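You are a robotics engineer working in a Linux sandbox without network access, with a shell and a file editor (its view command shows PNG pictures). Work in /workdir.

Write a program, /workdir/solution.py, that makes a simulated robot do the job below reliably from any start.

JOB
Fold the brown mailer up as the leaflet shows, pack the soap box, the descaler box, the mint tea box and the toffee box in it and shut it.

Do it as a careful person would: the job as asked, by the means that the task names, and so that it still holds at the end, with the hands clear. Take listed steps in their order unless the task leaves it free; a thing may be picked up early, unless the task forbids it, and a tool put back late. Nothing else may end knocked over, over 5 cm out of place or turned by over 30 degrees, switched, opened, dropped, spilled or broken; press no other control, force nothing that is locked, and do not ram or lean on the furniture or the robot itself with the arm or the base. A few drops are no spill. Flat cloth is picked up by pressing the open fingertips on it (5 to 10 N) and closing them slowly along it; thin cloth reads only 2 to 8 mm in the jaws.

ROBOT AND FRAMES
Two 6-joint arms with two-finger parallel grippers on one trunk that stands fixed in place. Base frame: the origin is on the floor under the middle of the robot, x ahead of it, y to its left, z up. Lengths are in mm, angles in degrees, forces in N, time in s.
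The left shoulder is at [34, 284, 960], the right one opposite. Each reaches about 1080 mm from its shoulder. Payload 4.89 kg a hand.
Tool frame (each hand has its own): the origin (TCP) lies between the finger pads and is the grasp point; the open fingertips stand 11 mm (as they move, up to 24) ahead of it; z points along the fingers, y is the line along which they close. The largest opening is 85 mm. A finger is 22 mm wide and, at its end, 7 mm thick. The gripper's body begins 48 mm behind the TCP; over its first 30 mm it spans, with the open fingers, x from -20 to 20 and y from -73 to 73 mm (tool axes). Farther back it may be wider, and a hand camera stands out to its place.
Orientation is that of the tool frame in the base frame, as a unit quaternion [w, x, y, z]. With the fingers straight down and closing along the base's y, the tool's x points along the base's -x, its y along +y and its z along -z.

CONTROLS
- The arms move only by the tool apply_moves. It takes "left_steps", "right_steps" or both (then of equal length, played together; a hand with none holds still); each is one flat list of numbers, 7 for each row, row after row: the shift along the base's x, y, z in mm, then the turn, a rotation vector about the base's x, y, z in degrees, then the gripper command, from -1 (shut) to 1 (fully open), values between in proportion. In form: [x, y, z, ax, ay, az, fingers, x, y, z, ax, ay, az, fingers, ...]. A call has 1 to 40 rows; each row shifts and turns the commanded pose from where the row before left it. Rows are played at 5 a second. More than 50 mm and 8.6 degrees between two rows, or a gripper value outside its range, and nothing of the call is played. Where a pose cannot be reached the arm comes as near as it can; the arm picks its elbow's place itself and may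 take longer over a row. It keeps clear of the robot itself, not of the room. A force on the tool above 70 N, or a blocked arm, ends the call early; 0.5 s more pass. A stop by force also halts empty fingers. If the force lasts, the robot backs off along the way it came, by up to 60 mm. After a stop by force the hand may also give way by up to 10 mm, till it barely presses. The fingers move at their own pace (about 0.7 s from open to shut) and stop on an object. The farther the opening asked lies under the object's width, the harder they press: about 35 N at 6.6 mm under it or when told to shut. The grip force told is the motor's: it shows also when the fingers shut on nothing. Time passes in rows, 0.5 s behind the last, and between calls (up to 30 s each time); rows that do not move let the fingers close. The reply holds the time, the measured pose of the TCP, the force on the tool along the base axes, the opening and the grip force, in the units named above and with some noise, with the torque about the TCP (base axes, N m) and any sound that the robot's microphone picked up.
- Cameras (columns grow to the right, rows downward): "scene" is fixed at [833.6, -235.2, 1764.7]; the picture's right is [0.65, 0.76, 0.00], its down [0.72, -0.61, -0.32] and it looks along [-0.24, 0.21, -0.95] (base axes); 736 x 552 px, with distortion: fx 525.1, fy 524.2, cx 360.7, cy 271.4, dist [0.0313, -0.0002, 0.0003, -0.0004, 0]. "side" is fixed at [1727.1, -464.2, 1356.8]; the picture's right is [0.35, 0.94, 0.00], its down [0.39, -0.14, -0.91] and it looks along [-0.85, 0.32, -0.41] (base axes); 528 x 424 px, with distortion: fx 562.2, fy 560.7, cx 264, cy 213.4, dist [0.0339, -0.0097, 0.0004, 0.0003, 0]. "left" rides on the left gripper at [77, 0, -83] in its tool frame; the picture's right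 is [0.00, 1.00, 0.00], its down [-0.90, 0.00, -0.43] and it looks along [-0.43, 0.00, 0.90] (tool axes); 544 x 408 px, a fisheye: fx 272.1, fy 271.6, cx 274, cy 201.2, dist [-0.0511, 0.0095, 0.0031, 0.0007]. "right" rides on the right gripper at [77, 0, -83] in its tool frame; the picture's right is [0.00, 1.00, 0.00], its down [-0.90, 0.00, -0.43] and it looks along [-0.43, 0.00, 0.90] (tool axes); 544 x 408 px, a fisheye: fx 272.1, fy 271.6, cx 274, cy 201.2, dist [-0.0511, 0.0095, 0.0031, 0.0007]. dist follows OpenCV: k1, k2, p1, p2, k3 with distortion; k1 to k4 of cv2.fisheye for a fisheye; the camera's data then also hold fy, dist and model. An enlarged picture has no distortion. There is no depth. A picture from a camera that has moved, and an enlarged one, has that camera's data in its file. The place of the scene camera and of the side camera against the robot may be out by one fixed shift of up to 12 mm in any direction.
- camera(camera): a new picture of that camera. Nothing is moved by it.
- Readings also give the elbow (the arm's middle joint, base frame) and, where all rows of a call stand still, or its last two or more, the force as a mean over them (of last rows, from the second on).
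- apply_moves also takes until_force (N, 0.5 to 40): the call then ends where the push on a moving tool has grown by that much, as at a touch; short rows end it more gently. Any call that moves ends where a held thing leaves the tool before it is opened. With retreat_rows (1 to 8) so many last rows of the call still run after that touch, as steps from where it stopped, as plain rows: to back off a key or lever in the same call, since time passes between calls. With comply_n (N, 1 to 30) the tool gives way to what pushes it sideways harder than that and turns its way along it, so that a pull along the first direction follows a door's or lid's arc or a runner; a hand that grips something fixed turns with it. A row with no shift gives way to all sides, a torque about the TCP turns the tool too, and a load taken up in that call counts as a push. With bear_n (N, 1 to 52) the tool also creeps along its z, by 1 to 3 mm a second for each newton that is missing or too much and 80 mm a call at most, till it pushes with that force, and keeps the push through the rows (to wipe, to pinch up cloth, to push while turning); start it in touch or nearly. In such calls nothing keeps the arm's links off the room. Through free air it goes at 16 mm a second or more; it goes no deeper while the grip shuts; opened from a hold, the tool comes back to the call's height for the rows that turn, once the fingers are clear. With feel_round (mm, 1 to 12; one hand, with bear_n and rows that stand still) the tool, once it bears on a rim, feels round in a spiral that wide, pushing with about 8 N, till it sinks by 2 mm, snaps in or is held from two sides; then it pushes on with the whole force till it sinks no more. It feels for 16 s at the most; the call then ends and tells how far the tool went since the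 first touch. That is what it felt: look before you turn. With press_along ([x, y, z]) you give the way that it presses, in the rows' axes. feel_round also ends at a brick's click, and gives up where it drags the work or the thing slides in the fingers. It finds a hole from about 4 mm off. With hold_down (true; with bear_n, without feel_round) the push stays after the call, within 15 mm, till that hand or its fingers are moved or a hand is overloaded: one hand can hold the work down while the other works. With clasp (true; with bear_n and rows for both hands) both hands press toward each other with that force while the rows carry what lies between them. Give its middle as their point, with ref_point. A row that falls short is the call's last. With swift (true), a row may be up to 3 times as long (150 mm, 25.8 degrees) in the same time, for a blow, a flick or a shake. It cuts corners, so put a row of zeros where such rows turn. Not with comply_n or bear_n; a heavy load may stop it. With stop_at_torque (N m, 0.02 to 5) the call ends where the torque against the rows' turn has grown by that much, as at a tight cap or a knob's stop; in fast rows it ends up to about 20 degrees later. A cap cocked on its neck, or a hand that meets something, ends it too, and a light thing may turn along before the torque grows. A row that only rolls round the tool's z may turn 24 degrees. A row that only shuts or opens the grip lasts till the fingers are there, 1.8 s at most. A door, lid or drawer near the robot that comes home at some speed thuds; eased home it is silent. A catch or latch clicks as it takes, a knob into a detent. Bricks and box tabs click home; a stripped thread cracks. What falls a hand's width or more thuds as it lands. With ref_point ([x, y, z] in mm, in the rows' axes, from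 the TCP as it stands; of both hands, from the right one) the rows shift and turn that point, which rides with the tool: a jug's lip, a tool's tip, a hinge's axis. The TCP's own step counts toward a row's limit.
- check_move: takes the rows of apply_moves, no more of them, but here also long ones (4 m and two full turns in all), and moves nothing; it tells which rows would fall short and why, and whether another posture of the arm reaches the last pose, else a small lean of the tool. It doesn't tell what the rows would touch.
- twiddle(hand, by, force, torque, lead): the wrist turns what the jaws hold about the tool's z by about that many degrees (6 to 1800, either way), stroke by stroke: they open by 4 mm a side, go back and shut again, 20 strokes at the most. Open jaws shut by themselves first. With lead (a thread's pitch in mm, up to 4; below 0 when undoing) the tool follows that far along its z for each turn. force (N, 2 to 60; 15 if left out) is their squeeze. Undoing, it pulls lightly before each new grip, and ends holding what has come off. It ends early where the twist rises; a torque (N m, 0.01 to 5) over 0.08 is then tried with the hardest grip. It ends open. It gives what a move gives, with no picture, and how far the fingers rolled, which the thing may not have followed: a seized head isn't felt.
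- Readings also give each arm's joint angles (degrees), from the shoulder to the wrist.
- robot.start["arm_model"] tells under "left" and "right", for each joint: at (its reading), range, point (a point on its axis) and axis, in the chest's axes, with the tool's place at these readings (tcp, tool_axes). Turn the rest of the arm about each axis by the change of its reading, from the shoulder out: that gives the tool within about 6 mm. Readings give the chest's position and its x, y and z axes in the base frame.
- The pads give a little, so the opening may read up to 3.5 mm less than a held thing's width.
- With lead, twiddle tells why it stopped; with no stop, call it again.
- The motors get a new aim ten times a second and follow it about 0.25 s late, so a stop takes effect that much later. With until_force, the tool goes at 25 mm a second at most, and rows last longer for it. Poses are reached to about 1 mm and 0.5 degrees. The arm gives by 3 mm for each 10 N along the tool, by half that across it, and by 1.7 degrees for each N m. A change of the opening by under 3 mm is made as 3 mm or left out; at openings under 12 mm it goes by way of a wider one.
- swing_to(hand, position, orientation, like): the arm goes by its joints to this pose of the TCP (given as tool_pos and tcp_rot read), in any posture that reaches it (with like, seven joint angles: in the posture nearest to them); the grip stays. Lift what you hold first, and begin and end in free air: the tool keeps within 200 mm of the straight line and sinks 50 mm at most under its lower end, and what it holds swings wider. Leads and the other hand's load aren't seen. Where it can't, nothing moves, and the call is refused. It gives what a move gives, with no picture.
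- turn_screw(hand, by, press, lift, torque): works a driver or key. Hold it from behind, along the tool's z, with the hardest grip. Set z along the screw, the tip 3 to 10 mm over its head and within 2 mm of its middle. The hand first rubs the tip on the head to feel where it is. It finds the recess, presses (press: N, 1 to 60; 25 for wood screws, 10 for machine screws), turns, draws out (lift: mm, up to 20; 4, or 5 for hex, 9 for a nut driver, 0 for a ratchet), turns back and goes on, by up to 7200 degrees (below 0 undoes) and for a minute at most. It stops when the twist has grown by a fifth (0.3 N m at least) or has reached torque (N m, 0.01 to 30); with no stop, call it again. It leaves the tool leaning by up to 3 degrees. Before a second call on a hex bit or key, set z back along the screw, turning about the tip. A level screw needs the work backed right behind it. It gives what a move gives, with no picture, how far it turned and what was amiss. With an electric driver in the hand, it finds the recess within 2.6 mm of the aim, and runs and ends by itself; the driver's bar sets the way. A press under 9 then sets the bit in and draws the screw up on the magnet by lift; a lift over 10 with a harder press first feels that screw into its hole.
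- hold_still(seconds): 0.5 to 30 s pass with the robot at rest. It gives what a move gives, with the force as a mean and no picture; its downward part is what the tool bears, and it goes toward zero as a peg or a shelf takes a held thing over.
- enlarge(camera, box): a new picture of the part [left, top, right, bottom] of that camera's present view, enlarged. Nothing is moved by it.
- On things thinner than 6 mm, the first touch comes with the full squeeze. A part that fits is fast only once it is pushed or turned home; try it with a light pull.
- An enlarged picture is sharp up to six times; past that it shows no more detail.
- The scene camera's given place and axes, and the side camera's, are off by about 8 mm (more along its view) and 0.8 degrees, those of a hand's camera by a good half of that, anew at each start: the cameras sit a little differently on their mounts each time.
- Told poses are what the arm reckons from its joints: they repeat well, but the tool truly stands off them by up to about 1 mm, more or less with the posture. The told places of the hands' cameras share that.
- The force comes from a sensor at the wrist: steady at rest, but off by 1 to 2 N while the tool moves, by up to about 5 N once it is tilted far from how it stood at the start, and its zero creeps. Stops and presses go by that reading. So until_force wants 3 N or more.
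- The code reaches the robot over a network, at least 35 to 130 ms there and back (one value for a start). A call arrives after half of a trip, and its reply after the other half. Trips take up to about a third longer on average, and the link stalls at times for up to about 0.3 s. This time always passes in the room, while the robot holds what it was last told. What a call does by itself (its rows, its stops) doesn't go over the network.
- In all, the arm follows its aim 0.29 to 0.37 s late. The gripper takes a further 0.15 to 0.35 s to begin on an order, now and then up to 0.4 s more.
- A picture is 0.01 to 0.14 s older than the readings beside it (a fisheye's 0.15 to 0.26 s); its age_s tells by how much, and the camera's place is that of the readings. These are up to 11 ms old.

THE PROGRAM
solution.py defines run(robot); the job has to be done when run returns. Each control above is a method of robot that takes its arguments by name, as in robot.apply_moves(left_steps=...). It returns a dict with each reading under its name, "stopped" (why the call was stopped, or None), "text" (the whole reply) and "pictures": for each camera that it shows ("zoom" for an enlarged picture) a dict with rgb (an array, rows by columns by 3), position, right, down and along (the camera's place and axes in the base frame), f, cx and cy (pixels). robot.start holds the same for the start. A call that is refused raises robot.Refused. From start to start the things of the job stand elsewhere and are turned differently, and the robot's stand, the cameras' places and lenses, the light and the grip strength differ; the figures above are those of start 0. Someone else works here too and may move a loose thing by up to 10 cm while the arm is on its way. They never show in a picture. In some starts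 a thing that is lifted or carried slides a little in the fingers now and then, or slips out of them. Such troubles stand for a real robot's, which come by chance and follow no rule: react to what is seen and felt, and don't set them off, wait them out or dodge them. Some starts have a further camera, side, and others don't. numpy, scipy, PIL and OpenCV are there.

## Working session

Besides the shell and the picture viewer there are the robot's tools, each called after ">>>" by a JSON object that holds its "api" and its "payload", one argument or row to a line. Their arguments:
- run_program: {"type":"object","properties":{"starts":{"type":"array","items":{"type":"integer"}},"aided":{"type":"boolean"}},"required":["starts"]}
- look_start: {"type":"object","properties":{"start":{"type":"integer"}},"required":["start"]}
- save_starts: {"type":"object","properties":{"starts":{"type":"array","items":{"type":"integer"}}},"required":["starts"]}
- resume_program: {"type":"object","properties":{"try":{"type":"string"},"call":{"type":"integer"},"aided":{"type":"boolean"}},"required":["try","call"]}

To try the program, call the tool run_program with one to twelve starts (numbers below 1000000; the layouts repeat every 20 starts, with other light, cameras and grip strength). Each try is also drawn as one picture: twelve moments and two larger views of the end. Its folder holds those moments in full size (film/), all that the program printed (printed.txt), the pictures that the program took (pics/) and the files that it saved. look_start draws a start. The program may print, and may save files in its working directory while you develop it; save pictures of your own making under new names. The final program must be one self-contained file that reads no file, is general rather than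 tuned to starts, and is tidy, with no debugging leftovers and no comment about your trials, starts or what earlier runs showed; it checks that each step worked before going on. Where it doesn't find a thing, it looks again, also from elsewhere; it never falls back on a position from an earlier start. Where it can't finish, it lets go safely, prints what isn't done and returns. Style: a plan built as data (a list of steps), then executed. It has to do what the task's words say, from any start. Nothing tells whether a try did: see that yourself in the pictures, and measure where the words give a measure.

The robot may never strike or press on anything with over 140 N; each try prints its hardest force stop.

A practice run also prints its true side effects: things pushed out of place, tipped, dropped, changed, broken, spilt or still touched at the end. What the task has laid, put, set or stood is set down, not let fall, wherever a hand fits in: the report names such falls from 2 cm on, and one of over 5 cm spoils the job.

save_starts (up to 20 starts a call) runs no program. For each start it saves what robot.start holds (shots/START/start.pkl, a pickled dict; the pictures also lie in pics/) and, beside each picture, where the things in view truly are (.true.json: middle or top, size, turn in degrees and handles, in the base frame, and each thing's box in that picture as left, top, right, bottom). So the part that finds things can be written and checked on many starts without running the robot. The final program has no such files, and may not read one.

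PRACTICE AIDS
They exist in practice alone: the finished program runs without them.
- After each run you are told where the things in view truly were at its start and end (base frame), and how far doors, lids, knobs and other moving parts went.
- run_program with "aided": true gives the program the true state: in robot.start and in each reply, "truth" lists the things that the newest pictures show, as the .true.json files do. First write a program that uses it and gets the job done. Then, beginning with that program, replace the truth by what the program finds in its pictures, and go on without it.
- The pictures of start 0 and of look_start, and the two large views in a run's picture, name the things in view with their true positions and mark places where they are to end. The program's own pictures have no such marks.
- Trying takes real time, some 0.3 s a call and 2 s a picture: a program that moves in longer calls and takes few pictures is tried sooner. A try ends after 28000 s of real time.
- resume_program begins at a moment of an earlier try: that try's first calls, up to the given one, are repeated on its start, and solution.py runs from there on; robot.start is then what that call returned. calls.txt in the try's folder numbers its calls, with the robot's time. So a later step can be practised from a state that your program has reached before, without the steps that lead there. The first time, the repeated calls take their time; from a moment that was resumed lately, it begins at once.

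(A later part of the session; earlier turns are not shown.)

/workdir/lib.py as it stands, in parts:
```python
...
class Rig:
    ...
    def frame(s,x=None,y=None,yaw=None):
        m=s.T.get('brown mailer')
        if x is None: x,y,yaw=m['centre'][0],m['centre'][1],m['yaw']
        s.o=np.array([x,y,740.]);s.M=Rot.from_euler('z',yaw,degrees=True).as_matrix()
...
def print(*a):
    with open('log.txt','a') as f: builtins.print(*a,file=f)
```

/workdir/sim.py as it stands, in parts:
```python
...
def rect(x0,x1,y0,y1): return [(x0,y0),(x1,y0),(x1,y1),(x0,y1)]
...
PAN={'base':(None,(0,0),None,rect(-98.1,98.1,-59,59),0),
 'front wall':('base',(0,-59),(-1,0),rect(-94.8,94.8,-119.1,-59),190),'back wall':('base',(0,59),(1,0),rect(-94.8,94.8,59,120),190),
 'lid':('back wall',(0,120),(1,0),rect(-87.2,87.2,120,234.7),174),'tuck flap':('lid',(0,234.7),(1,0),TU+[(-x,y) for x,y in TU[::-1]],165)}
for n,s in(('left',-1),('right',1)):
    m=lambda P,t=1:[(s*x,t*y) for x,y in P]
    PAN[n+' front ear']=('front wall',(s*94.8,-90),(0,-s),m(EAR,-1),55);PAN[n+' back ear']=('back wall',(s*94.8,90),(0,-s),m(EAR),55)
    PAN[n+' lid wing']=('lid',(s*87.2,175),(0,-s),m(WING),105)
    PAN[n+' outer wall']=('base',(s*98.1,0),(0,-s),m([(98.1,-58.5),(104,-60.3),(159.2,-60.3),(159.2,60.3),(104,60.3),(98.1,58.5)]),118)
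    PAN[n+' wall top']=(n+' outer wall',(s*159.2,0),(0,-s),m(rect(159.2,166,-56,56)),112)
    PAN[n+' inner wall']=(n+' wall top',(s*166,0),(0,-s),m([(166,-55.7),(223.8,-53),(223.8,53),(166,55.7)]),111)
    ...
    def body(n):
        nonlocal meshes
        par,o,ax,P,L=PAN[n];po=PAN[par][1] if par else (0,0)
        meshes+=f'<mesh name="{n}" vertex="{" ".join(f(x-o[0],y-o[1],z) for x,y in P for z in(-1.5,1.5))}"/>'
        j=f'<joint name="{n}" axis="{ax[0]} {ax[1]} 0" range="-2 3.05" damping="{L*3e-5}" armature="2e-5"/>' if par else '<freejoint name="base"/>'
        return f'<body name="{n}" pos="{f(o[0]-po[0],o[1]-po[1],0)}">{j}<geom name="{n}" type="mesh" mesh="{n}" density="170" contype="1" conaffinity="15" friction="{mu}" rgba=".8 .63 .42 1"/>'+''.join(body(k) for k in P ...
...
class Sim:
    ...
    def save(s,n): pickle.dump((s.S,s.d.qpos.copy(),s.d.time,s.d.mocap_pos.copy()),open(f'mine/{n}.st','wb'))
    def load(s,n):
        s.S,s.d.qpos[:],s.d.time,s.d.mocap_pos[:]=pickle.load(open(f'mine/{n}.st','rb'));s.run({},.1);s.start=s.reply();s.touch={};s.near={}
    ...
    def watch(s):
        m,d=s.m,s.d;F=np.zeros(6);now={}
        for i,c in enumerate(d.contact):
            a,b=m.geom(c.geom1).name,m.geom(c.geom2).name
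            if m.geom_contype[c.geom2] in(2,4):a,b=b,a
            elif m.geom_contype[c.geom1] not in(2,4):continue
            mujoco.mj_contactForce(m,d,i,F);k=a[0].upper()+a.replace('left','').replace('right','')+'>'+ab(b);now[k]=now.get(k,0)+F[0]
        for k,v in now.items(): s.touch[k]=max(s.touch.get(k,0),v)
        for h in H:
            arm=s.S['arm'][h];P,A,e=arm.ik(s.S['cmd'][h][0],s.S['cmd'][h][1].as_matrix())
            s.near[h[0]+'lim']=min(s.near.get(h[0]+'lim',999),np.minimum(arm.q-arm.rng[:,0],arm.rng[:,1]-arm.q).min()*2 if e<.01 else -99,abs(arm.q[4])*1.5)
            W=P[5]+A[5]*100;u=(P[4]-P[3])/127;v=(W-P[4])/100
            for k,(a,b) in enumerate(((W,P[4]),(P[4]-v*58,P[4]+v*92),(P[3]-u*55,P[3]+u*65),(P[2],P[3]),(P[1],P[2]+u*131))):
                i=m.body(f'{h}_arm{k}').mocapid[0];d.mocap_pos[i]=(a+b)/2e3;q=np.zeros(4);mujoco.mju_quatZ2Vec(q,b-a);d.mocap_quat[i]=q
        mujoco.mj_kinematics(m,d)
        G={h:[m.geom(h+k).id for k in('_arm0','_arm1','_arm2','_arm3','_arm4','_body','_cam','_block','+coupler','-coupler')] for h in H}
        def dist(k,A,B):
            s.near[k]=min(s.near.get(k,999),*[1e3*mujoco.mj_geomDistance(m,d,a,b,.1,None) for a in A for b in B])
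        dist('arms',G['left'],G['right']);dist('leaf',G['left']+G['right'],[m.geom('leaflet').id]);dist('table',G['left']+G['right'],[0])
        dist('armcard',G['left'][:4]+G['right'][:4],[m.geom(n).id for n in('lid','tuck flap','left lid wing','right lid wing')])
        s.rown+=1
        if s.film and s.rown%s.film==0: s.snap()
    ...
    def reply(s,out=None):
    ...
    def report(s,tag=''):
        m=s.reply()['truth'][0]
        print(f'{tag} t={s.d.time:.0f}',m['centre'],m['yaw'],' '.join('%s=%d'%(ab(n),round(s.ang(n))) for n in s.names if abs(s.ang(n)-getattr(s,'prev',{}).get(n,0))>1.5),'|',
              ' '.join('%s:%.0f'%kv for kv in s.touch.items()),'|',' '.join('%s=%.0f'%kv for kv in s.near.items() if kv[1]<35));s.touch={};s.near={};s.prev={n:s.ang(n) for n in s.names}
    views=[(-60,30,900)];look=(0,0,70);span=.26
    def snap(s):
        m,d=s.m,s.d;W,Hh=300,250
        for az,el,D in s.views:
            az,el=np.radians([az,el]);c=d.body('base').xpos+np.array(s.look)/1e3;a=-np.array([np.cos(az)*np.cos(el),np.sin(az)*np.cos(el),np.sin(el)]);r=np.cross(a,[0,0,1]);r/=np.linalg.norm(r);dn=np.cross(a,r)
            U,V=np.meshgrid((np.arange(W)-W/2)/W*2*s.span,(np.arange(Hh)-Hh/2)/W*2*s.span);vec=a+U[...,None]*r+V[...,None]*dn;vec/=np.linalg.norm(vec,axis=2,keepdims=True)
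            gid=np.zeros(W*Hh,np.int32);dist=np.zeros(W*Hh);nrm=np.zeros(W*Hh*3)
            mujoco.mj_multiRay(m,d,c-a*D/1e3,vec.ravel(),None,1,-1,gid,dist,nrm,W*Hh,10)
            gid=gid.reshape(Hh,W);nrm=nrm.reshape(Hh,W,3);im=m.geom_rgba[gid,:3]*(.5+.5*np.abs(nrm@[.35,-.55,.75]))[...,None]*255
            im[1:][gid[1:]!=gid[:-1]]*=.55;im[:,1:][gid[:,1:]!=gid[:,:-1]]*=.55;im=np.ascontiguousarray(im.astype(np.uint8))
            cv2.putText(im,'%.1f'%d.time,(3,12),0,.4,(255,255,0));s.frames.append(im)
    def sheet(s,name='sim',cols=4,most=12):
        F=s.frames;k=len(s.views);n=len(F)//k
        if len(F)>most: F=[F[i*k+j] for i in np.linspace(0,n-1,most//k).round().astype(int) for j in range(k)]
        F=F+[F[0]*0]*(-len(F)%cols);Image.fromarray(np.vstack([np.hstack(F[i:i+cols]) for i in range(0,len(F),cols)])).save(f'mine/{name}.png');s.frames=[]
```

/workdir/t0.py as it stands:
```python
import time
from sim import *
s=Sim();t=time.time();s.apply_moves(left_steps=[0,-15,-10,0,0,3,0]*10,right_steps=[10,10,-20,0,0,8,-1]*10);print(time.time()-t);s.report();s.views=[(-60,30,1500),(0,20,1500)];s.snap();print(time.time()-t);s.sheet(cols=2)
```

View /workdir/mine/leaf.png

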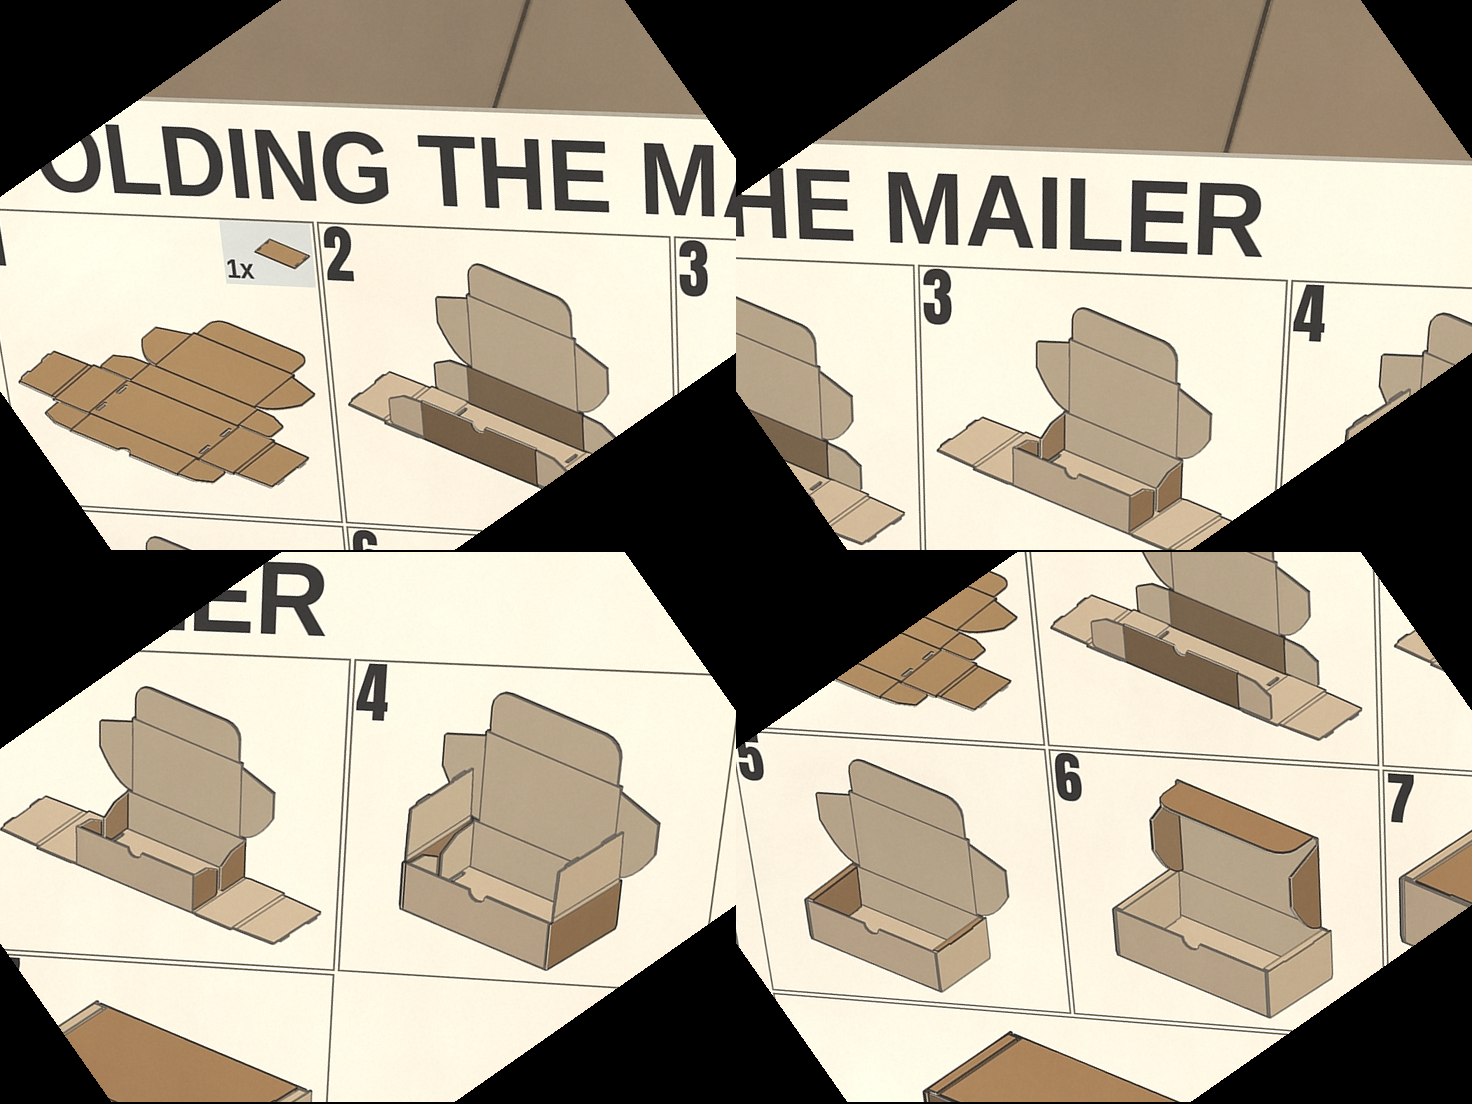

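View /workdir/mine/blank.png

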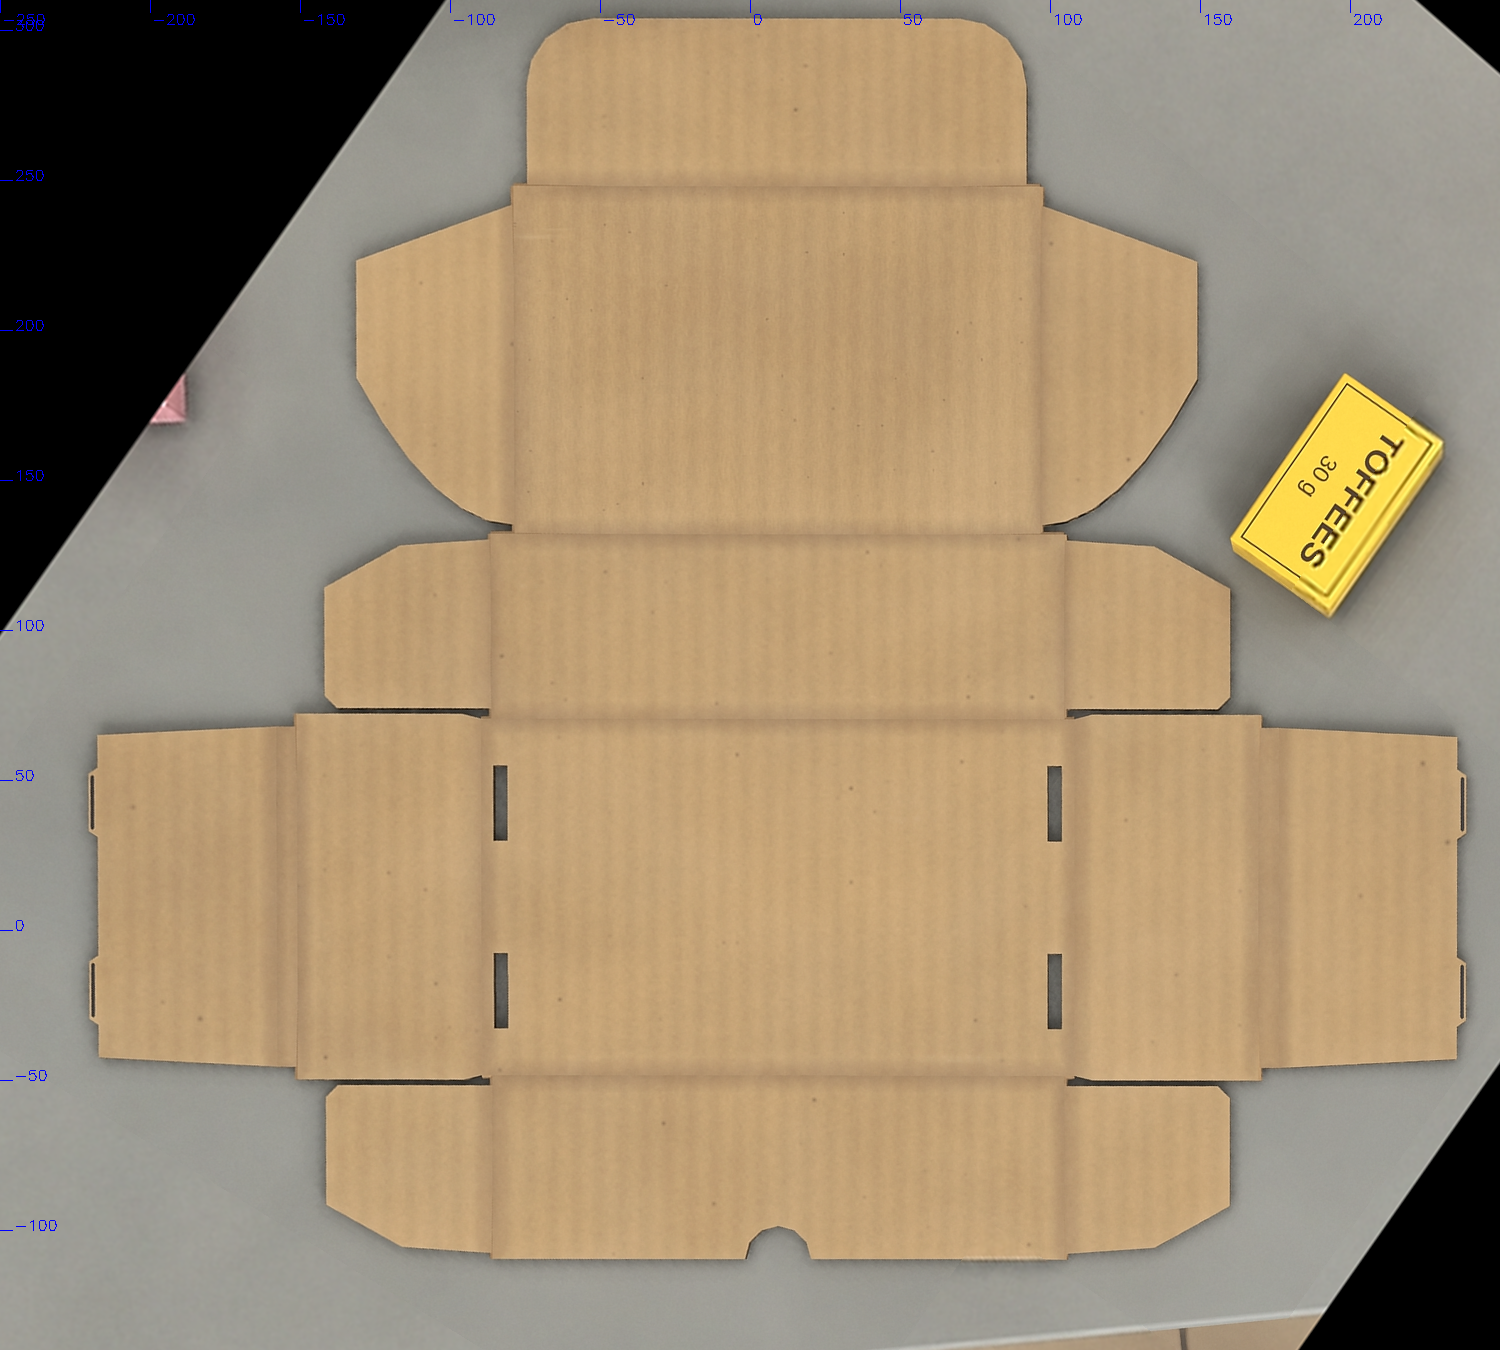

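View /workdir/mine/grip.png

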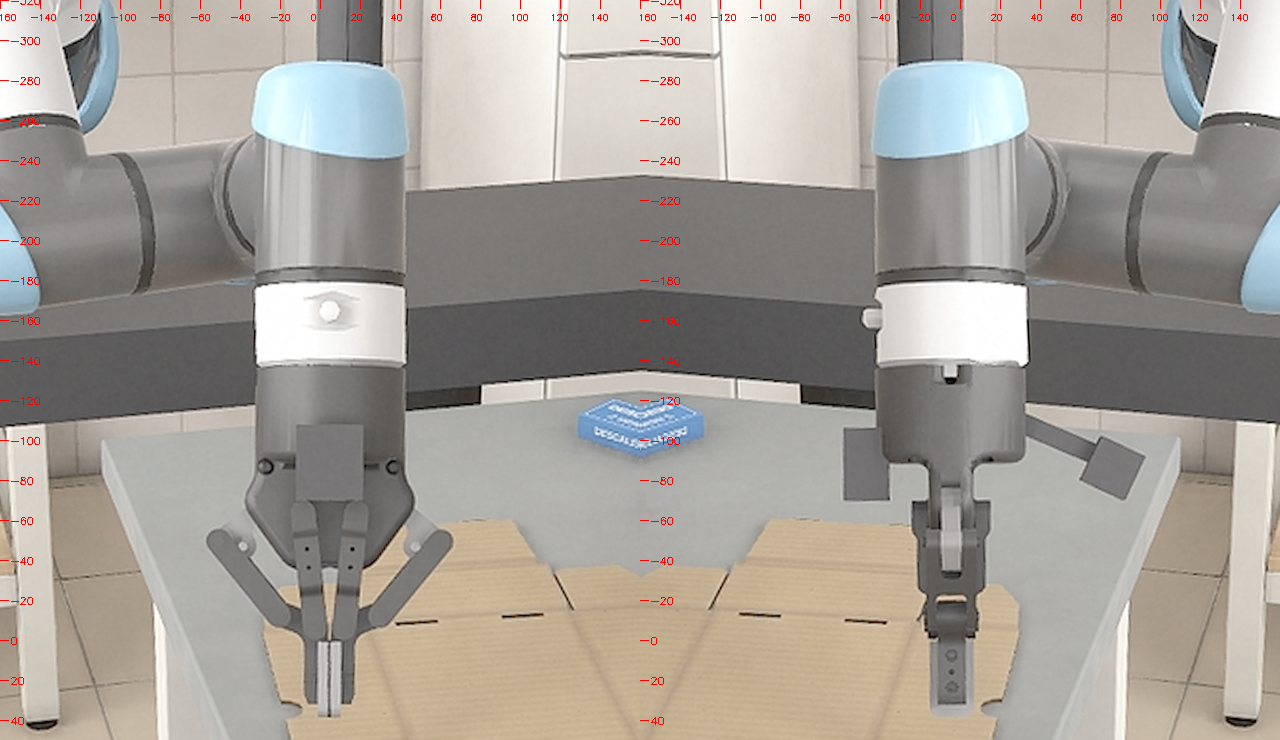

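```bash
cd /workdir && python - <<'E'
import re
s=open('sim.py').read()
a=s.index('    def snap(s):');b=s.index('    def sheet(')
new='''    def faces(s,i):
        m=s.m;t=m.geom_type[i];z=m.geom_size[i]
        if t==mujoco.mjtGeom.mjGEOM_MESH:
            n=m.geom(i).name;P=(np.array(PAN[n][3])-PAN[n][1])/1e3;h=.0015;b=s.d.body(n);R,p=b.xmat.reshape(3,3),b.xpos
        else:
            R,p=s.d.geom_xmat[i].reshape(3,3),s.d.geom_xpos[i]
            if t==mujoco.mjtGeom.mjGEOM_BOX: P=np.array(rect(-z[0],z[0],-z[1],z[1]));h=z[2]
            else: a=np.arange(10)*np.pi/5;P=np.c_[np.cos(a),np.sin(a)]*z[0];h=z[1]+(z[0] if t==mujoco.mjtGeom.mjGEOM_CAPSULE else 0)
        A,B=[np.c_[P,np.full(len(P),k*h)]@R.T+p for k in(-1,1)]
        return [A,B]+[np.array([A[k-1],A[k],B[k],B[k-1]]) for k in range(len(P))],(A+B).mean(0)/2
    def snap(s):
        m,d=s.m,s.d;W,Hh=300,250;FA=[(i,*s.faces(i)) for i in range(1,m.ngeom)];f=W/2/s.span
        U,V=np.meshgrid((np.arange(W)-W/2)/f,(np.arange(Hh)-Hh/2)/f);X=d.body('base').xmat;yaw=np.arctan2(X[3],X[0])
        for az,el,D in s.views:
            az,el=np.radians([az,el]);az+=yaw;c=d.body('base').xpos+Rot.from_euler('z',yaw).apply(s.look)/1e3;a=-np.array([np.cos(az)*np.cos(el),np.sin(az)*np.cos(el),np.sin(el)]);r=np.cross(a,[0,0,1]);r/=np.linalg.norm(r);C=np.array([r,np.cross(a,r),a]);o=c-a*D/1e3
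            Z=np.full((Hh,W),9.);gid=np.zeros((Hh,W),int);im=np.full((Hh,W,3),150.)
            for i,FF,mid in FA:
                for F in FF:
                    n=np.cross(F[1]-F[0],F[2]-F[0]);n/=np.linalg.norm(n)*np.sign(n@(F[0]-mid))
                    if n@(F[0]-o)>=0:continue
                    Q=(F-o)@C.T
                    if Q[:,2].min()<.05:continue
                    k=np.zeros((Hh,W),np.uint8);cv2.fillConvexPoly(k,((Q[:,:2]/Q[:,2:]*f+[W/2,Hh/2])*16).astype(np.int32),1,shift=4);y,x=np.nonzero(k);nc=C@n
                    z=np.clip((nc@Q[0])/(nc[0]*U[y,x]+nc[1]*V[y,x]+nc[2]-1e-12),Q[:,2].min(),Q[:,2].max());ok=z<Z[y,x];y,x=y[ok],x[ok];Z[y,x]=z[ok];gid[y,x]=i;im[y,x]=m.geom_rgba[i,:3]*(.55+.45*abs(n@[.35,-.55,.75]))*255
            im[1:][gid[1:]!=gid[:-1]]*=.55;im[:,1:][gid[:,1:]!=gid[:,:-1]]*=.55;im=np.ascontiguousarray(im.astype(np.uint8))
            cv2.putText(im,'%.1f'%d.time,(3,12),0,.4,(255,255,0));s.frames.append(im)
'''
s=s[:a]+new+s[b:]
s=s.replace("W=P[5]+A[5]*100;","W=s.S['cmd'][h][0]-s.S['cmd'][h][1].as_matrix()[:,2]*242;")
open('sim.py','w').write(s)
E
python - <<'E'
import pickle,numpy as np
st=pickle.load(open('/workdir/shots/0/start.pkl','rb'))
for h in('left','right'):
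    m=st['arm_model'][h]
    for k in m: print(h,k,np.round(m[k],2).tolist())
E
python t0.py
```

```text
left at [10.79, 10.26, 0.0, 98.93, 109.2, 90.01, 10.78]
left range [[-170.0, 170.0], [-95.0, 112.0], [0.0, 0.0], [2.0, 164.0], [-66.0, 273.0], [-170.0, 170.0], [-175.0, 175.0]]
left point [[60.0, 420.0, 0.0], [34.2, 284.4, 0.0], [34.2, 284.4, 0.0], [133.0, 399.0, 418.2], [496.7, 329.6, 289.4], [472.9, 204.9, 289.4], [571.2, 186.2, 189.4]]
left axis [[0.0, 0.0, -1.0], [0.19, 0.98, 0.0], [0.0, 0.0, 0.0], [0.19, 0.98, 0.0], [-0.19, -0.98, 0.0], [0.98, -0.19, 0.0], [-0.0, -0.0, 1.0]]
0.2624993324279785
 t=3 [640.0, -105.0, 741.5] 0.0  |  | 
0.4026503562927246Traceback (most recent call last):
  File "<stdin>", line 5, in <module>
    return _wrapfunc(a, 'round', decimals=decimals, out=out)
    return _wrapit(obj, method, *args, **kwds)
    result = getattr(arr, method)(*args, **kwds)
numpy._core._exceptions._UFuncOutputCastingError: Cannot cast ufunc 'multiply' output from dtype('float64') to dtype('bool') with casting rule 'same_kind'
```

View /workdir/mine/sim.png

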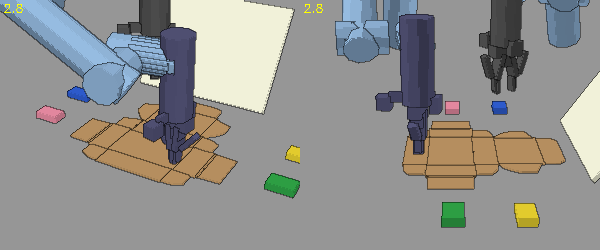

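```bash
cd /workdir && cat > core.py <<'E'
import numpy as np
import cv2
from scipy.spatial.transform import Rotation

HANDS = ('left', 'right')


def sin(a):
    return np.sin(np.radians(a))


def cos(a):
    return np.cos(np.radians(a))


def unit(v):
    v = np.asarray(v, float)
    return v / np.linalg.norm(v)


def wrap(a, span=360):
    return (a + span / 2) % span - span / 2


def turn(vector):
    """Rotation matrix of a rotation vector in degrees."""
    return cv2.Rodrigues(np.radians(np.asarray(vector, float)))[0]


def about_z(a):
    return np.array([[cos(a), -sin(a), 0], [sin(a), cos(a), 0], [0, 0, 1]])


class Failed(Exception):
    """A step did not do what it should."""


class Frame:
    """A level frame: its origin in the base frame and its turn about z."""

    def __init__(self, origin=(0, 0, 0), yaw=0):
        self.origin, self.yaw = np.array(origin, float), float(yaw)
        self.axes = about_z(yaw)

    def out(self, points):
        return np.asarray(points, float) @ self.axes.T + self.origin

    def into(self, points):
        return (np.asarray(points, float) - self.origin) @ self.axes

    def pose_out(self, p):
        return np.r_[self.out(p[:3]), p[3] + self.yaw, self.axes[:2, :2] @ p[4:6], p[6]]

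    def pose_into(self, p):
        return np.r_[self.into(p[:3]), p[3] - self.yaw, p[4:6] @ self.axes[:2, :2], p[6]]


# A hand's pose is seven numbers: the point midway between the fingertips' ends, the azimuth of the
# hand camera, the lean of the hand away from upright (a level vector, in degrees) and the opening.

def to(x=None, y=None, z=None, az=None, lean=(None, None), jaws=None):
    """A waypoint; what is left out stays as it was."""
    return np.array([x, y, z, az, *lean, jaws], float)


def finger_reach(opening):
    """How far the fingertips stand ahead of the TCP."""
    return np.sqrt(57.5 ** 2 - (opening / 2 - 5.6) ** 2) - 33.1


def tool_axes(pose):
    return turn([-pose[5], pose[4], 0]) @ about_z(pose[3]) @ np.diag([1., -1., -1.])


def tcp_of(pose):
    return pose[:3] - tool_axes(pose)[:, 2] * finger_reach(pose[6])


class Arms:
    """Moves the hands through waypoints given in a frame of the caller's choice."""

    def __init__(self, robot):
        self.robot, self.reading = robot, robot.start
        self.frame = Frame()
        self.aim = {}
        for hand in HANDS:
            opening = robot.start[hand + '_gripper_width']
            self.aim[hand] = np.r_[0, 0, 0, 180, 0, 0, 0 if opening < 4 else min(opening, 85)]
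            self.aim[hand] = self.measured(hand)

    def tool(self, hand):
        w, x, y, z = self.reading[hand + '_tcp_rot']
        return np.array(self.reading[hand + '_tool_pos'], float), Rotation.from_quat([x, y, z, w]).as_matrix()

    def measured(self, hand):
        (tcp, axes), aim = self.tool(hand), self.aim[hand]
        level = np.hypot(*axes[:2, 2]) + 1e-12
        lean = -axes[:2, 2] / level * np.degrees(np.arctan2(level, -axes[2, 2]))
        camera = turn([lean[1], -lean[0], 0]) @ axes[:, 0]
        azimuth = aim[3] + wrap(np.degrees(np.arctan2(camera[1], camera[0])) - aim[3])
        return np.r_[tcp + axes[:, 2] * finger_reach(aim[6]), azimuth, lean, aim[6]]

    def pose(self, hand):
        return self.frame.pose_into(self.aim[hand])

    def tip(self, hand):
        return self.frame.into(self.measured(hand)[:3])

    def force(self, hand):
        return np.array(self.reading[hand + '_force']) @ self.frame.axes

    def opening(self, hand):
        return self.reading[hand + '_gripper_width']

    def call(self, control, **arguments):
        self.reading = getattr(self.robot, control)(**arguments)
        return self.reading

    def move(self, ways, pace=45, rest=0, **options):
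        """Plays the hands' waypoints side by side. Returns False if the robot stopped short."""
        ends = {hand: self.aim[hand] for hand in ways}
        rows = {hand: [] for hand in ways}
        for i in range(max(map(len, ways.values()))):
            starts, count = dict(ends), 1
            for hand, way in ways.items():
                if i < len(way):
                    a = starts[hand]
                    b = ends[hand] = self.frame.pose_out(np.where(np.isnan(way[i]), self.frame.pose_into(a), way[i]))
                    swing = np.hypot(b[3] - a[3], np.linalg.norm(b[4:6] - a[4:6]))
                    count = max(count, np.linalg.norm(tcp_of(b) - tcp_of(a)) / pace, swing / 7)
            for hand in ways:
                poses = np.linspace(starts[hand], ends[hand], int(np.ceil(count)) + 1)
                for a, b in zip(poses, poses[1:]):
                    swing = Rotation.from_matrix(tool_axes(b) @ tool_axes(a).T).as_rotvec(degrees=True)
                    rows[hand].append([*(tcp_of(b) - tcp_of(a)), *swing, b[6] / 42.5 - 1])
        for hand in ways:
            rows[hand] += [[0] * 6 + rows[hand][-1][6:]] * rest
        for i in range(0, len(rows[hand]), 40):
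            steps = {hand + '_steps': np.round(rows[hand][i:i + 40], 4).ravel().tolist() for hand in ways}
            if self.call('apply_moves', **steps, **options)['stopped']:
                break
        stopped = self.reading['stopped']
        for hand in ways:
            self.aim[hand] = ends[hand]
            if stopped or 'bear_n' in options or np.linalg.norm(self.force(hand)) < 2:
                self.aim[hand] = self.measured(hand)
        if stopped and 'until_force' not in options:
            raise Failed('the arm was stopped: %s' % stopped)
        return not stopped

    def go(self, hand, *way, **options):
        return self.move({hand: way}, **options)

    def shift(self, hand, x=0, y=0, z=0, **options):
        return self.go(hand, to(*self.pose(hand)[:3] + (x, y, z)), **options)

    def jaws(self, hand, opening):
        """Opens or shuts the fingers with the hand at rest."""
        pose = self.pose(hand)
        tip = pose[:3] + tool_axes(pose)[:, 2] * (finger_reach(opening) - finger_reach(pose[6]))
        self.go(hand, to(*tip, jaws=opening))

    def feel(self, hand, x=0, y=0, z=0, force=3, pace=3):
        """Moves until the hand touches something; gives the fingertip's place then, else None."""
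        return None if self.shift(hand, x, y, z, pace=pace, until_force=force) else self.tip(hand)

    def bear(self, hand, force):
        self.go(hand, to(), rest=5, bear_n=force, press_along=[0, 0, -1], hold_down=True)
E
cat > fold.py <<'E'


# ---------------------------------------------------------------- folding

HAND_OF = {-1: 'left', 1: 'right'}
HINGE_Z = 1.5


def hold(job, hand, x, y, az, lean, jaws=0, force=30, above=60):
    arms = job.arms
    arms.go(hand, to(x, y, above, az, lean, jaws), to(z=16))
    if arms.feel(hand, z=-22, force=5, pace=5) is None:
        raise Failed('no card under the holding hand')
    arms.bear(hand, force)


def prise(job, hand, hinge, out, reach, az, preload, angle):
    """Lifts the free edge of a flat panel off the table by rubbing up along it.

    hinge is the point of the crease in line with the finger, out the level direction from there to
    the edge, and reach the distance to the edge.
    """
    arms, hinge, out = job.arms, np.array(hinge, float), np.array(out, float)
    arms.go(hand, to(*hinge + out * (reach + 19), 40, az, -2 * out, 0), to(z=7))
    table = arms.feel(hand, z=-14)
    if table is None:
        raise Failed('no table beside the edge')
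    arms.shift(hand, z=0.8)
    edge = arms.feel(hand, *-14 * out, pace=2.5)
    if edge is None:
        raise Failed('no edge')
    job.note('edge', table[2], (edge[:2] - hinge) @ out - 11 - reach)
    low = table[2] - 1.2
    start = edge[:2] - out * preload
    arms.go(hand, to(z=low), to(*start), pace=2)
    job.note('loaded')
    arms.go(hand, *[to(*start - out * reach * (1 - cos(a)), low + reach * sin(a))
                    for a in np.linspace(0, angle, 16)[1:]], pace=10)
    job.note('prised')
    arms.shift(hand, *30 * out)


def front_wall(job):
    arms = job.arms
    hold(job, 'left', 0, 35, 180, (-12, 22))
    prise(job, 'right', (40, -59), (0, -1), 60, 270, 4.5, 45)
    job.note('rest')
    arms.go('right', to(30, -140, 8, lean=(0, -15)), to(z=5))
    over = lambda a: to(30, -71.5 - 48 * cos(a), 48 * sin(a) + 3)
    arms.go('right', to(y=-122, z=9), to(y=-110, z=25), to(y=-90, z=40), over(100), over(115), over(130), over(140), pace=8, rest=5)
    job.note('over')
    arms.go('right', over(115), over(90), to(y=-110, z=60), pace=15)
    job.note('rest')
E
cat > t1.py <<'E'
from sim import *
exec(open('core.py').read()+open('fold.py').read())
class Job:
    def __init__(j,s):
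        j.s=s;j.arms=Arms(s);j.locate()
    def locate(j):
        m=j.s.reply()['truth'][0];j.arms.frame=Frame([*m['centre'][:2],740],m['yaw'])
    def note(j,tag,*a): j.s.report(tag+' '+' '.join('%.1f'%x for x in a));j.s.snap()
if __name__=='__main__':
    s=Sim(pose=(640,-105,-20));j=Job(s)
    front_wall(j);s.sheet()
E
python t1.py; grep -n "hold_down\|bear\|press" runs/007_start15/calls.txt | head -5; cat runs/007_start15/log.txt | cut -c1-220 | head -30
```

```text
edge 0.4 0.3 t=12 [639.9, -105.1, 741.4] -20.0  | L+pad>base:30 R+pad>table:2 R-pad>table:2 R+pad>fw:2 R-pad>fw:2 | table=34
loaded  t=14 [640.0, -104.9, 741.4] -20.0  | R+pad>table:3 R-pad>table:3 L+pad>base:30 R-pad>fw:6 R+pad>fw:6 | table=34
prised  t=17 [640.7, -103.5, 741.4] -19.5 fw=44 | L+pad>base:30 R+pad>fw:8 R-pad>fw:7 | table=34
rest  t=18 [640.7, -103.5, 741.4] -19.5 fw=20 | L+pad>base:30 | table=34
over  t=26 [640.9, -103.1, 741.4] -19.4 fw=133 lfe=-2 rfe=-2 | L+pad>base:30 R+pad>fw:5 R-pad>fw:4 | table=34
rest  t=28 [640.9, -103.1, 741.4] -19.4 fw=71 lfe=0 rfe=0 | L+pad>base:30 R+pad>fw:2 R-pad>fw:0 | table=34
#1  L(-81.5 312.4 237.5)F(0.6 -0.1 0.0) R(100.0 -99.9 329.6)F(-0.2 -0.1 -0.4)  ([594.0, -103.0, 741.0], -8.0, 0)
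clock: 2.2
left_tool_pos: [518.5, 212.4, 988.5]
left_tcp_rot: [0.0, 0.0, 1.0, 0.0]
left_force: [0.6, -0.1, 0.0]
left_mean force: [0.3, -0.13, 0.03]
left_moment: [0.01, 0.09, 0.0]
left_gripper_width: 85.3
left_gripper_force: 0.0
left_joint angles: [8.9, 3.3, 0.0, 109.8, 113.1, 90.0, 8.9]
left_elbow: [82.9, 409.1, 1384.0]
right_tool_pos: [699.1, -199.4, 1093.7]
right_tcp_rot: [0.02, 0.245, 0.969, -0.006]
right_force: [-0.2, -0.1, -0.4]
right_mean force: [0.51, 0.3, 0.46]
right_moment: [0.02, -0.02, 0.0]
right_gripper_width: 0.0
right_gripper_force: 35.3
right_joint angles: [8.2, 22.8, 0.0, 70.0, 94.7, 91.5, 36.5]
right_elbow: [222.1, -389.9, 1352.1]
right joints allow a turn about the tool's z of: [130.0, -210.0]
chest position: [-0.1, 0.1, 960.0]
chest axes: [[1.0, 0.0, 0.0], [0.0, 1.0, 0.0], [0.0, 0.0, 1.0]]
#4  L(-81.6 312.3 237.5)F(0.6 -0.3 -0.1) R(100.4 -100.0 329.6)F(0.4 0.4 0.5)  ([594.0, -103.0, 741.0], -8.0, 0)
clock: 4.4
left_tool_pos: [518.4, 212.3, 988.5]
left_tcp_rot: [0.0, 0.0, 1.0, 0.0]
left_force: [0.6, -0.3, -0.1]
left_mean force: [0.4, -0.08, 0.03]
left_moment: [0.05, 0.08, 0.0]
```

```bash
cd /workdir && cat > fold.py <<'E'


# ---------------------------------------------------------------- folding

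HAND_OF = {-1: 'left', 1: 'right'}
NAME_OF = HAND_OF
HALF = 1.5


def rectangle(x0, x1, y0, y1):
    return [(x0, y0), (x1, y0), (x1, y1), (x0, y1)]


def cutting_pattern():
    """Each panel of the flat mailer: its parent, a point of its crease, the way out from the crease, its outline."""
    ear = [(94.8, 62), (145, 62), (148.8, 66), (148.8, 101.5), (124, 115), (94.8, 117.3)]
    wing = [(87.2, 122.7), (95, 124), (105, 129), (114, 137), (122, 146), (130, 157), (138.4, 171),
            (138.4, 209.5), (87.2, 227.5)]
    tuck = [(82.3, 234.7), (82.3, 266), (80.5, 275), (75.5, 283), (68, 288), (59, 289.7)]
    panels = {
        'base': (None, (0, 0), (0, 1), rectangle(-98.1, 98.1, -59, 59)),
        'front wall': ('base', (0, -59), (0, -1), rectangle(-94.8, 94.8, -119.1, -59)),
        'back wall': ('base', (0, 59), (0, 1), rectangle(-94.8, 94.8, 59, 120)),
        'lid': ('back wall', (0, 120), (0, 1), rectangle(-87.2, 87.2, 120, 234.7)),
        'tuck flap': ('lid', (0, 234.7), (0, 1), tuck + [(-x, y) for x, y in tuck[::-1]])}
    for s, side in NAME_OF.items():
        for name, parent, crease, outline in (
                ('front ear', 'front wall', 94.8, [(x, -y) for x, y in ear]),
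                ('back ear', 'back wall', 94.8, ear),
                ('lid wing', 'lid', 87.2, wing),
                ('outer wall', 'base', 98.1, rectangle(98.1, 159.2, -60.3, 60.3)),
                ('wall top', side + ' outer wall', 159.2, rectangle(159.2, 166, -56, 56)),
                ('inner wall', side + ' wall top', 166, [(166, -55.7), (223.8, -53), (223.8, 53), (166, 55.7)])):
            panels[side + ' ' + name] = (parent, (s * crease, 0), (s, 0), [(s * x, y) for x, y in outline])
    return panels


PANELS = cutting_pattern()


def placing(panel, folds):
    """Rotation and shift that take a panel from the flat pattern to its place at these crease angles."""
    parent, crease, out, _ = PANELS[panel]
    if parent is None:
        return np.eye(3), np.array([0, 0, HALF])
    axes, shift = placing(parent, folds)
    bend, pivot = turn(np.array([out[1], -out[0], 0]) * folds.get(panel, 0)), np.array([*crease, 0])
    return axes @ bend, shift + axes @ (pivot - bend @ pivot)


def behind(panel, folds, x, y, az, lean, gap=0):
    """The pose at which the shut fingertips touch a panel's outer face at the pattern's point x, y."""
    axes, shift = placing(panel, folds)
    tool = tool_axes(to(az=az, lean=lean))
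    push = axes[:, 2] @ tool
    corner = np.array([11, 7, 0]) * np.tanh(5 * push)
    depth = max(11 * abs(push[0]) + 7 * abs(push[1]), 7.5 * abs(push[0]) + 13 * abs(push[1]) - 6.5 * push[2])
    point = shift + axes @ [x, y, -HALF - gap - depth + corner @ push]
    return to(*point - tool @ corner, az, lean, 0)


def hold(job, hand, x, y, az, lean, jaws=0, force=30, above=80):
    arms = job.arms
    arms.go(hand, to(x, y, above, az, lean, jaws), to(z=18))
    if arms.feel(hand, z=-22, force=5, pace=5) is None:
        raise Failed('no card under the holding hand')
    arms.bear(hand, force)


def prise(job, hand, edge, out, hinge_out, reach, az, half, preload, angle):
    """Lifts the free edge of a flat panel off the table by rubbing up along it."""
    arms, edge, out, hinge_out = job.arms, np.array(edge, float), unit(out), np.array(hinge_out)
    arms.go(hand, to(*edge + out * (half + 8), 40, az, -2 * out, 0), to(z=7))
    table = arms.feel(hand, z=-14)
    if table is None:
        raise Failed('no table beside the edge')
    arms.shift(hand, z=0.6)
    touch = arms.feel(hand, *-14 * out, pace=2.5)
    if touch is None:
        raise Failed('no edge')
    job.note('edge', table[2], (touch[:2] - edge) @ out - half)
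    low = table[2] - 1.2
    start = touch[:2] - out * preload
    arms.go(hand, to(z=low), to(*start), pace=2)
    job.note('loaded')
    arc = [to(*start - hinge_out * reach * (1 - cos(a)), low + reach * sin(a)) for a in np.linspace(0, angle, 16)[1:]]
    for k in range(0, 15, 5):
        arms.go(hand, *arc[k:k + 5], pace=10)
        job.note('prised')
    arms.shift(hand, *(15 + reach * (1 - cos(angle))) * hinge_out)


def front_wall(job):
    arms = job.arms
    hold(job, 'left', -10, 35, 180, (-12, 20))
    job.locate()
    over = lambda a, r=48: behind('front wall', {'front wall': a}, 30, -59 - r, 270, (0, np.interp(a, (40, 120), (-30, -12))))
    arms.go('right', to(30, -150, 60, 270, (0, -30), 0), to(z=-14), to(y=-122))
    arms.go('right', *[over(a, 53) for a in (10, 30, 50)], *[over(a) for a in (70, 90, 110, 125, 138, 150)], pace=10, rest=20)
    job.note('over')
    arms.go('right', over(125), over(100), over(75), over(60), pace=15)
    arms.go('right', to(z=100))
    job.note('rest')


def back_wall(job):
    arms = job.arms
    arms.go('left', to(z=60), to(-110, 200, 80, 180, (0, 0)))
    hold(job, 'right', -35, 10, 270, (5, -12))
    job.locate()
    prise(job, 'left', (-104, 221.6), (-.33, .94), (0, 1), 162, 199.4, 7, 4, 38)
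    job.note('rest')
    over = lambda a, r, x, lean, az=180: behind('back wall', {'back wall': a}, x, 59 + r, az, lean)
    arms.go('left', to(-135, 250, 40, 180, (-25, 0)), to(z=10), to(-100, 230), to(-84, 222, 16))
    job.note('under')
    arms.go('left', over(20, 165, -75, (-28, 0)), over(35, 150, -72, (-30, 5)), over(50, 110, -70, (-30, 22)), over(65, 75, -65, (-25, 30)),
            over(80, 52, -55, (-15, 30)), over(92, 50, -45, (-10, 30)), pace=15)
    job.note('up')
    arms.go('right', to(z=90, lean=(8, -20)), to(120, -20, lean=(10, -5)))
    hold(job, 'right', 190, 0, 180, (20, 0), jaws=70)
    job.note('held')
    arms.go('left', over(110, 50, -30, (-10, 20)), over(125, 50, -20, (-8, 15)), over(138, 50, -20, (-8, 12)), over(150, 50, -20, (-8, 10)), pace=10, rest=20)
    job.note('over')
    arms.go('left', over(125, 50, -20, (-8, 15)), over(100, 50, -40, (-10, 28)), over(75, 50, -60, (-15, 35)), pace=15)
    arms.go('left', to(-220, 110, 60, lean=(-20, 20)))
    arms.go('right', to(z=90))
    job.note('rest')


def hold_base(job, s):
    """The hand of side s presses the base down."""
    hold(job, HAND_OF[s], 40 * s, -4, 270 + 45 * s, (17 * s, 0), above=90)


def ears(job, s):
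    arms, hand = job.arms, HAND_OF[s]
    arms.go(hand, to(z=90), to(220 * s, 0, 90, 270, (15 * s, 0), 0))
    arms.go(HAND_OF[-s], to(z=90), to(-220 * s, -4, 90, 270 - 45 * s, (-17 * s, 0), 0))
    hold_base(job, -s)
    job.locate()
    for wall, t, leans in (('back', 1, ((33, 14), (33, 8), (30, 0), (24, -6), (14, -12), (8, -14))),
                           ('front', -1, ((10, -14), (14, -12), (16, -6), (16, 0), (12, 5), (8, 8)))):
        ear = '%s %s ear' % (NAME_OF[s], wall)

        def push(a, gap=0):
            lean = [np.interp(a, (0, 30, 60, 90, 130, 165), k) for k in zip(*leans)]
            return behind(ear, {wall + ' wall': 85, ear: a}, s * (94.8 + np.interp(a, (0, 90), (47, 38))), t * (59 + 14), 270, (s * lean[0], lean[1]), gap)
        first = push(-25, 8)
        arms.go(hand, to(200 * s, None, 40, 270, first[4:6]), to(y=first[1]), first)
        job.note('at')
        arms.go(hand, *[push(a) for a in (0, 20, 40, 60, 80, 100, 120, 140, 155, 165)], pace=15, rest=10)
        job.note('over')
        arms.go(hand, push(140), push(115), push(90), push(65), pace=20)
        arms.go(hand, to(170 * s, 0))
        job.note('rest')


def outer_wall(job, s, held=False):
    arms, hand, wall = job.arms, HAND_OF[s], NAME_OF[s] + ' outer wall'
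    if not held:
        arms.go(hand, to(z=110), to(250 * s, 0, 110, 270, (0, 0), 0))
        hold_base(job, -s)
    job.locate()
    prise(job, hand, (223.8 * s, 0), (s, 0), (s, 0), 125.7, 270, 7, 4, 40)
    job.note('rest')
    push = lambda a, r: behind(wall, {wall: a}, s * (98.1 + r), -4, 270, (30 * s, 0))
    arms.go(hand, to(250 * s, -4, 40, lean=(30 * s, 0)), to(z=8), to(222 * s))
    arms.go(hand, push(20, 112), push(35, 105), push(50, 90), push(65, 65), push(80, 50), push(92, 48), pace=12, rest=5)
    job.note('up')
    arms.go(hand, to(240 * s), to(z=130))
    job.note('rest')


def roll(job, s, held=False):
    arms, hand, wall = job.arms, HAND_OF[s], NAME_OF[s] + ' outer wall'
    if not held:
        arms.go(hand, to(z=130), to(250 * s, 0, 130, 270, (0, 0), 0))
        hold_base(job, -s)
    job.locate()
    # x is the place of the inner finger's pad
    at = lambda x, z, w, lean=0: to(s * (x + w / 2 * cos(lean)), -3, z - w / 2 * sin(lean), 270, (s * lean, 0), w)
    arms.go(hand, at(235, 130, 0, 20), at(235, 55, 0, 20))
    arms.go(hand, at(190, 62, 0, 20), at(160, 85, 0, 20), at(130, 98, 0, 15), at(107, 103, 0, 10), pace=12)
    job.note('up')
    for p in (at(90, 100, 20, 5), at(75, 90, 40), at(64, 75, 50), at(58, 60, 50), at(58, 48, 46), at(65, 38, 38), at(75, 30, 27), at(83, 26, 18)):
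        arms.go(hand, p, pace=8)
        job.note('roll')
    arms.go(hand, to(s * 94.7, z=24, jaws=0), rest=5)
    job.note('pinch')
    arms.jaws(hand, 30)
    arms.go(hand, to(z=100))
    job.note('rest')
E
cat > t2.py <<'E'
from t1 import *
s=Sim(pose=(640,-140,0),leaf=(620,-140-80+390+92),items=((280,-100),(280,50),(1020,-100),(1020,50)));j=Job(s)
try:
    front_wall(j);s.save('a');back_wall(j);s.save('b')
finally: s.sheet(most=16)
E
python t2.py
```

```text
Traceback (most recent call last):
  File "/workdir/t2.py", line 4, in <module>
    front_wall(j);s.save('a');back_wall(j);s.save('b')
    ~~~~~~~~~~^^^
  File "<string>", line 266, in front_wall
  File "<string>", line 152, in go
  File "<string>", line 148, in move
t1.Failed: the arm was stopped: force over 70

During handling of the above exception, another exception occurred:

Traceback (most recent call last):
  File "/workdir/t2.py", line 5, in <module>
    finally: s.sheet(most=16)
             ~~~~~~~^^^^^^^^^
  File "/workdir/sim.py", line 209, in sheet
    F=F+[F[0]*0]*(-len(F)%cols);Image.fromarray(np.vstack([np.hstack(F[i:i+cols]) for i in range(0,len(F),cols)])).save(f'mine/{name}.png');s.frames=[]
         ~^^^
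IndexError: list index out of range
```

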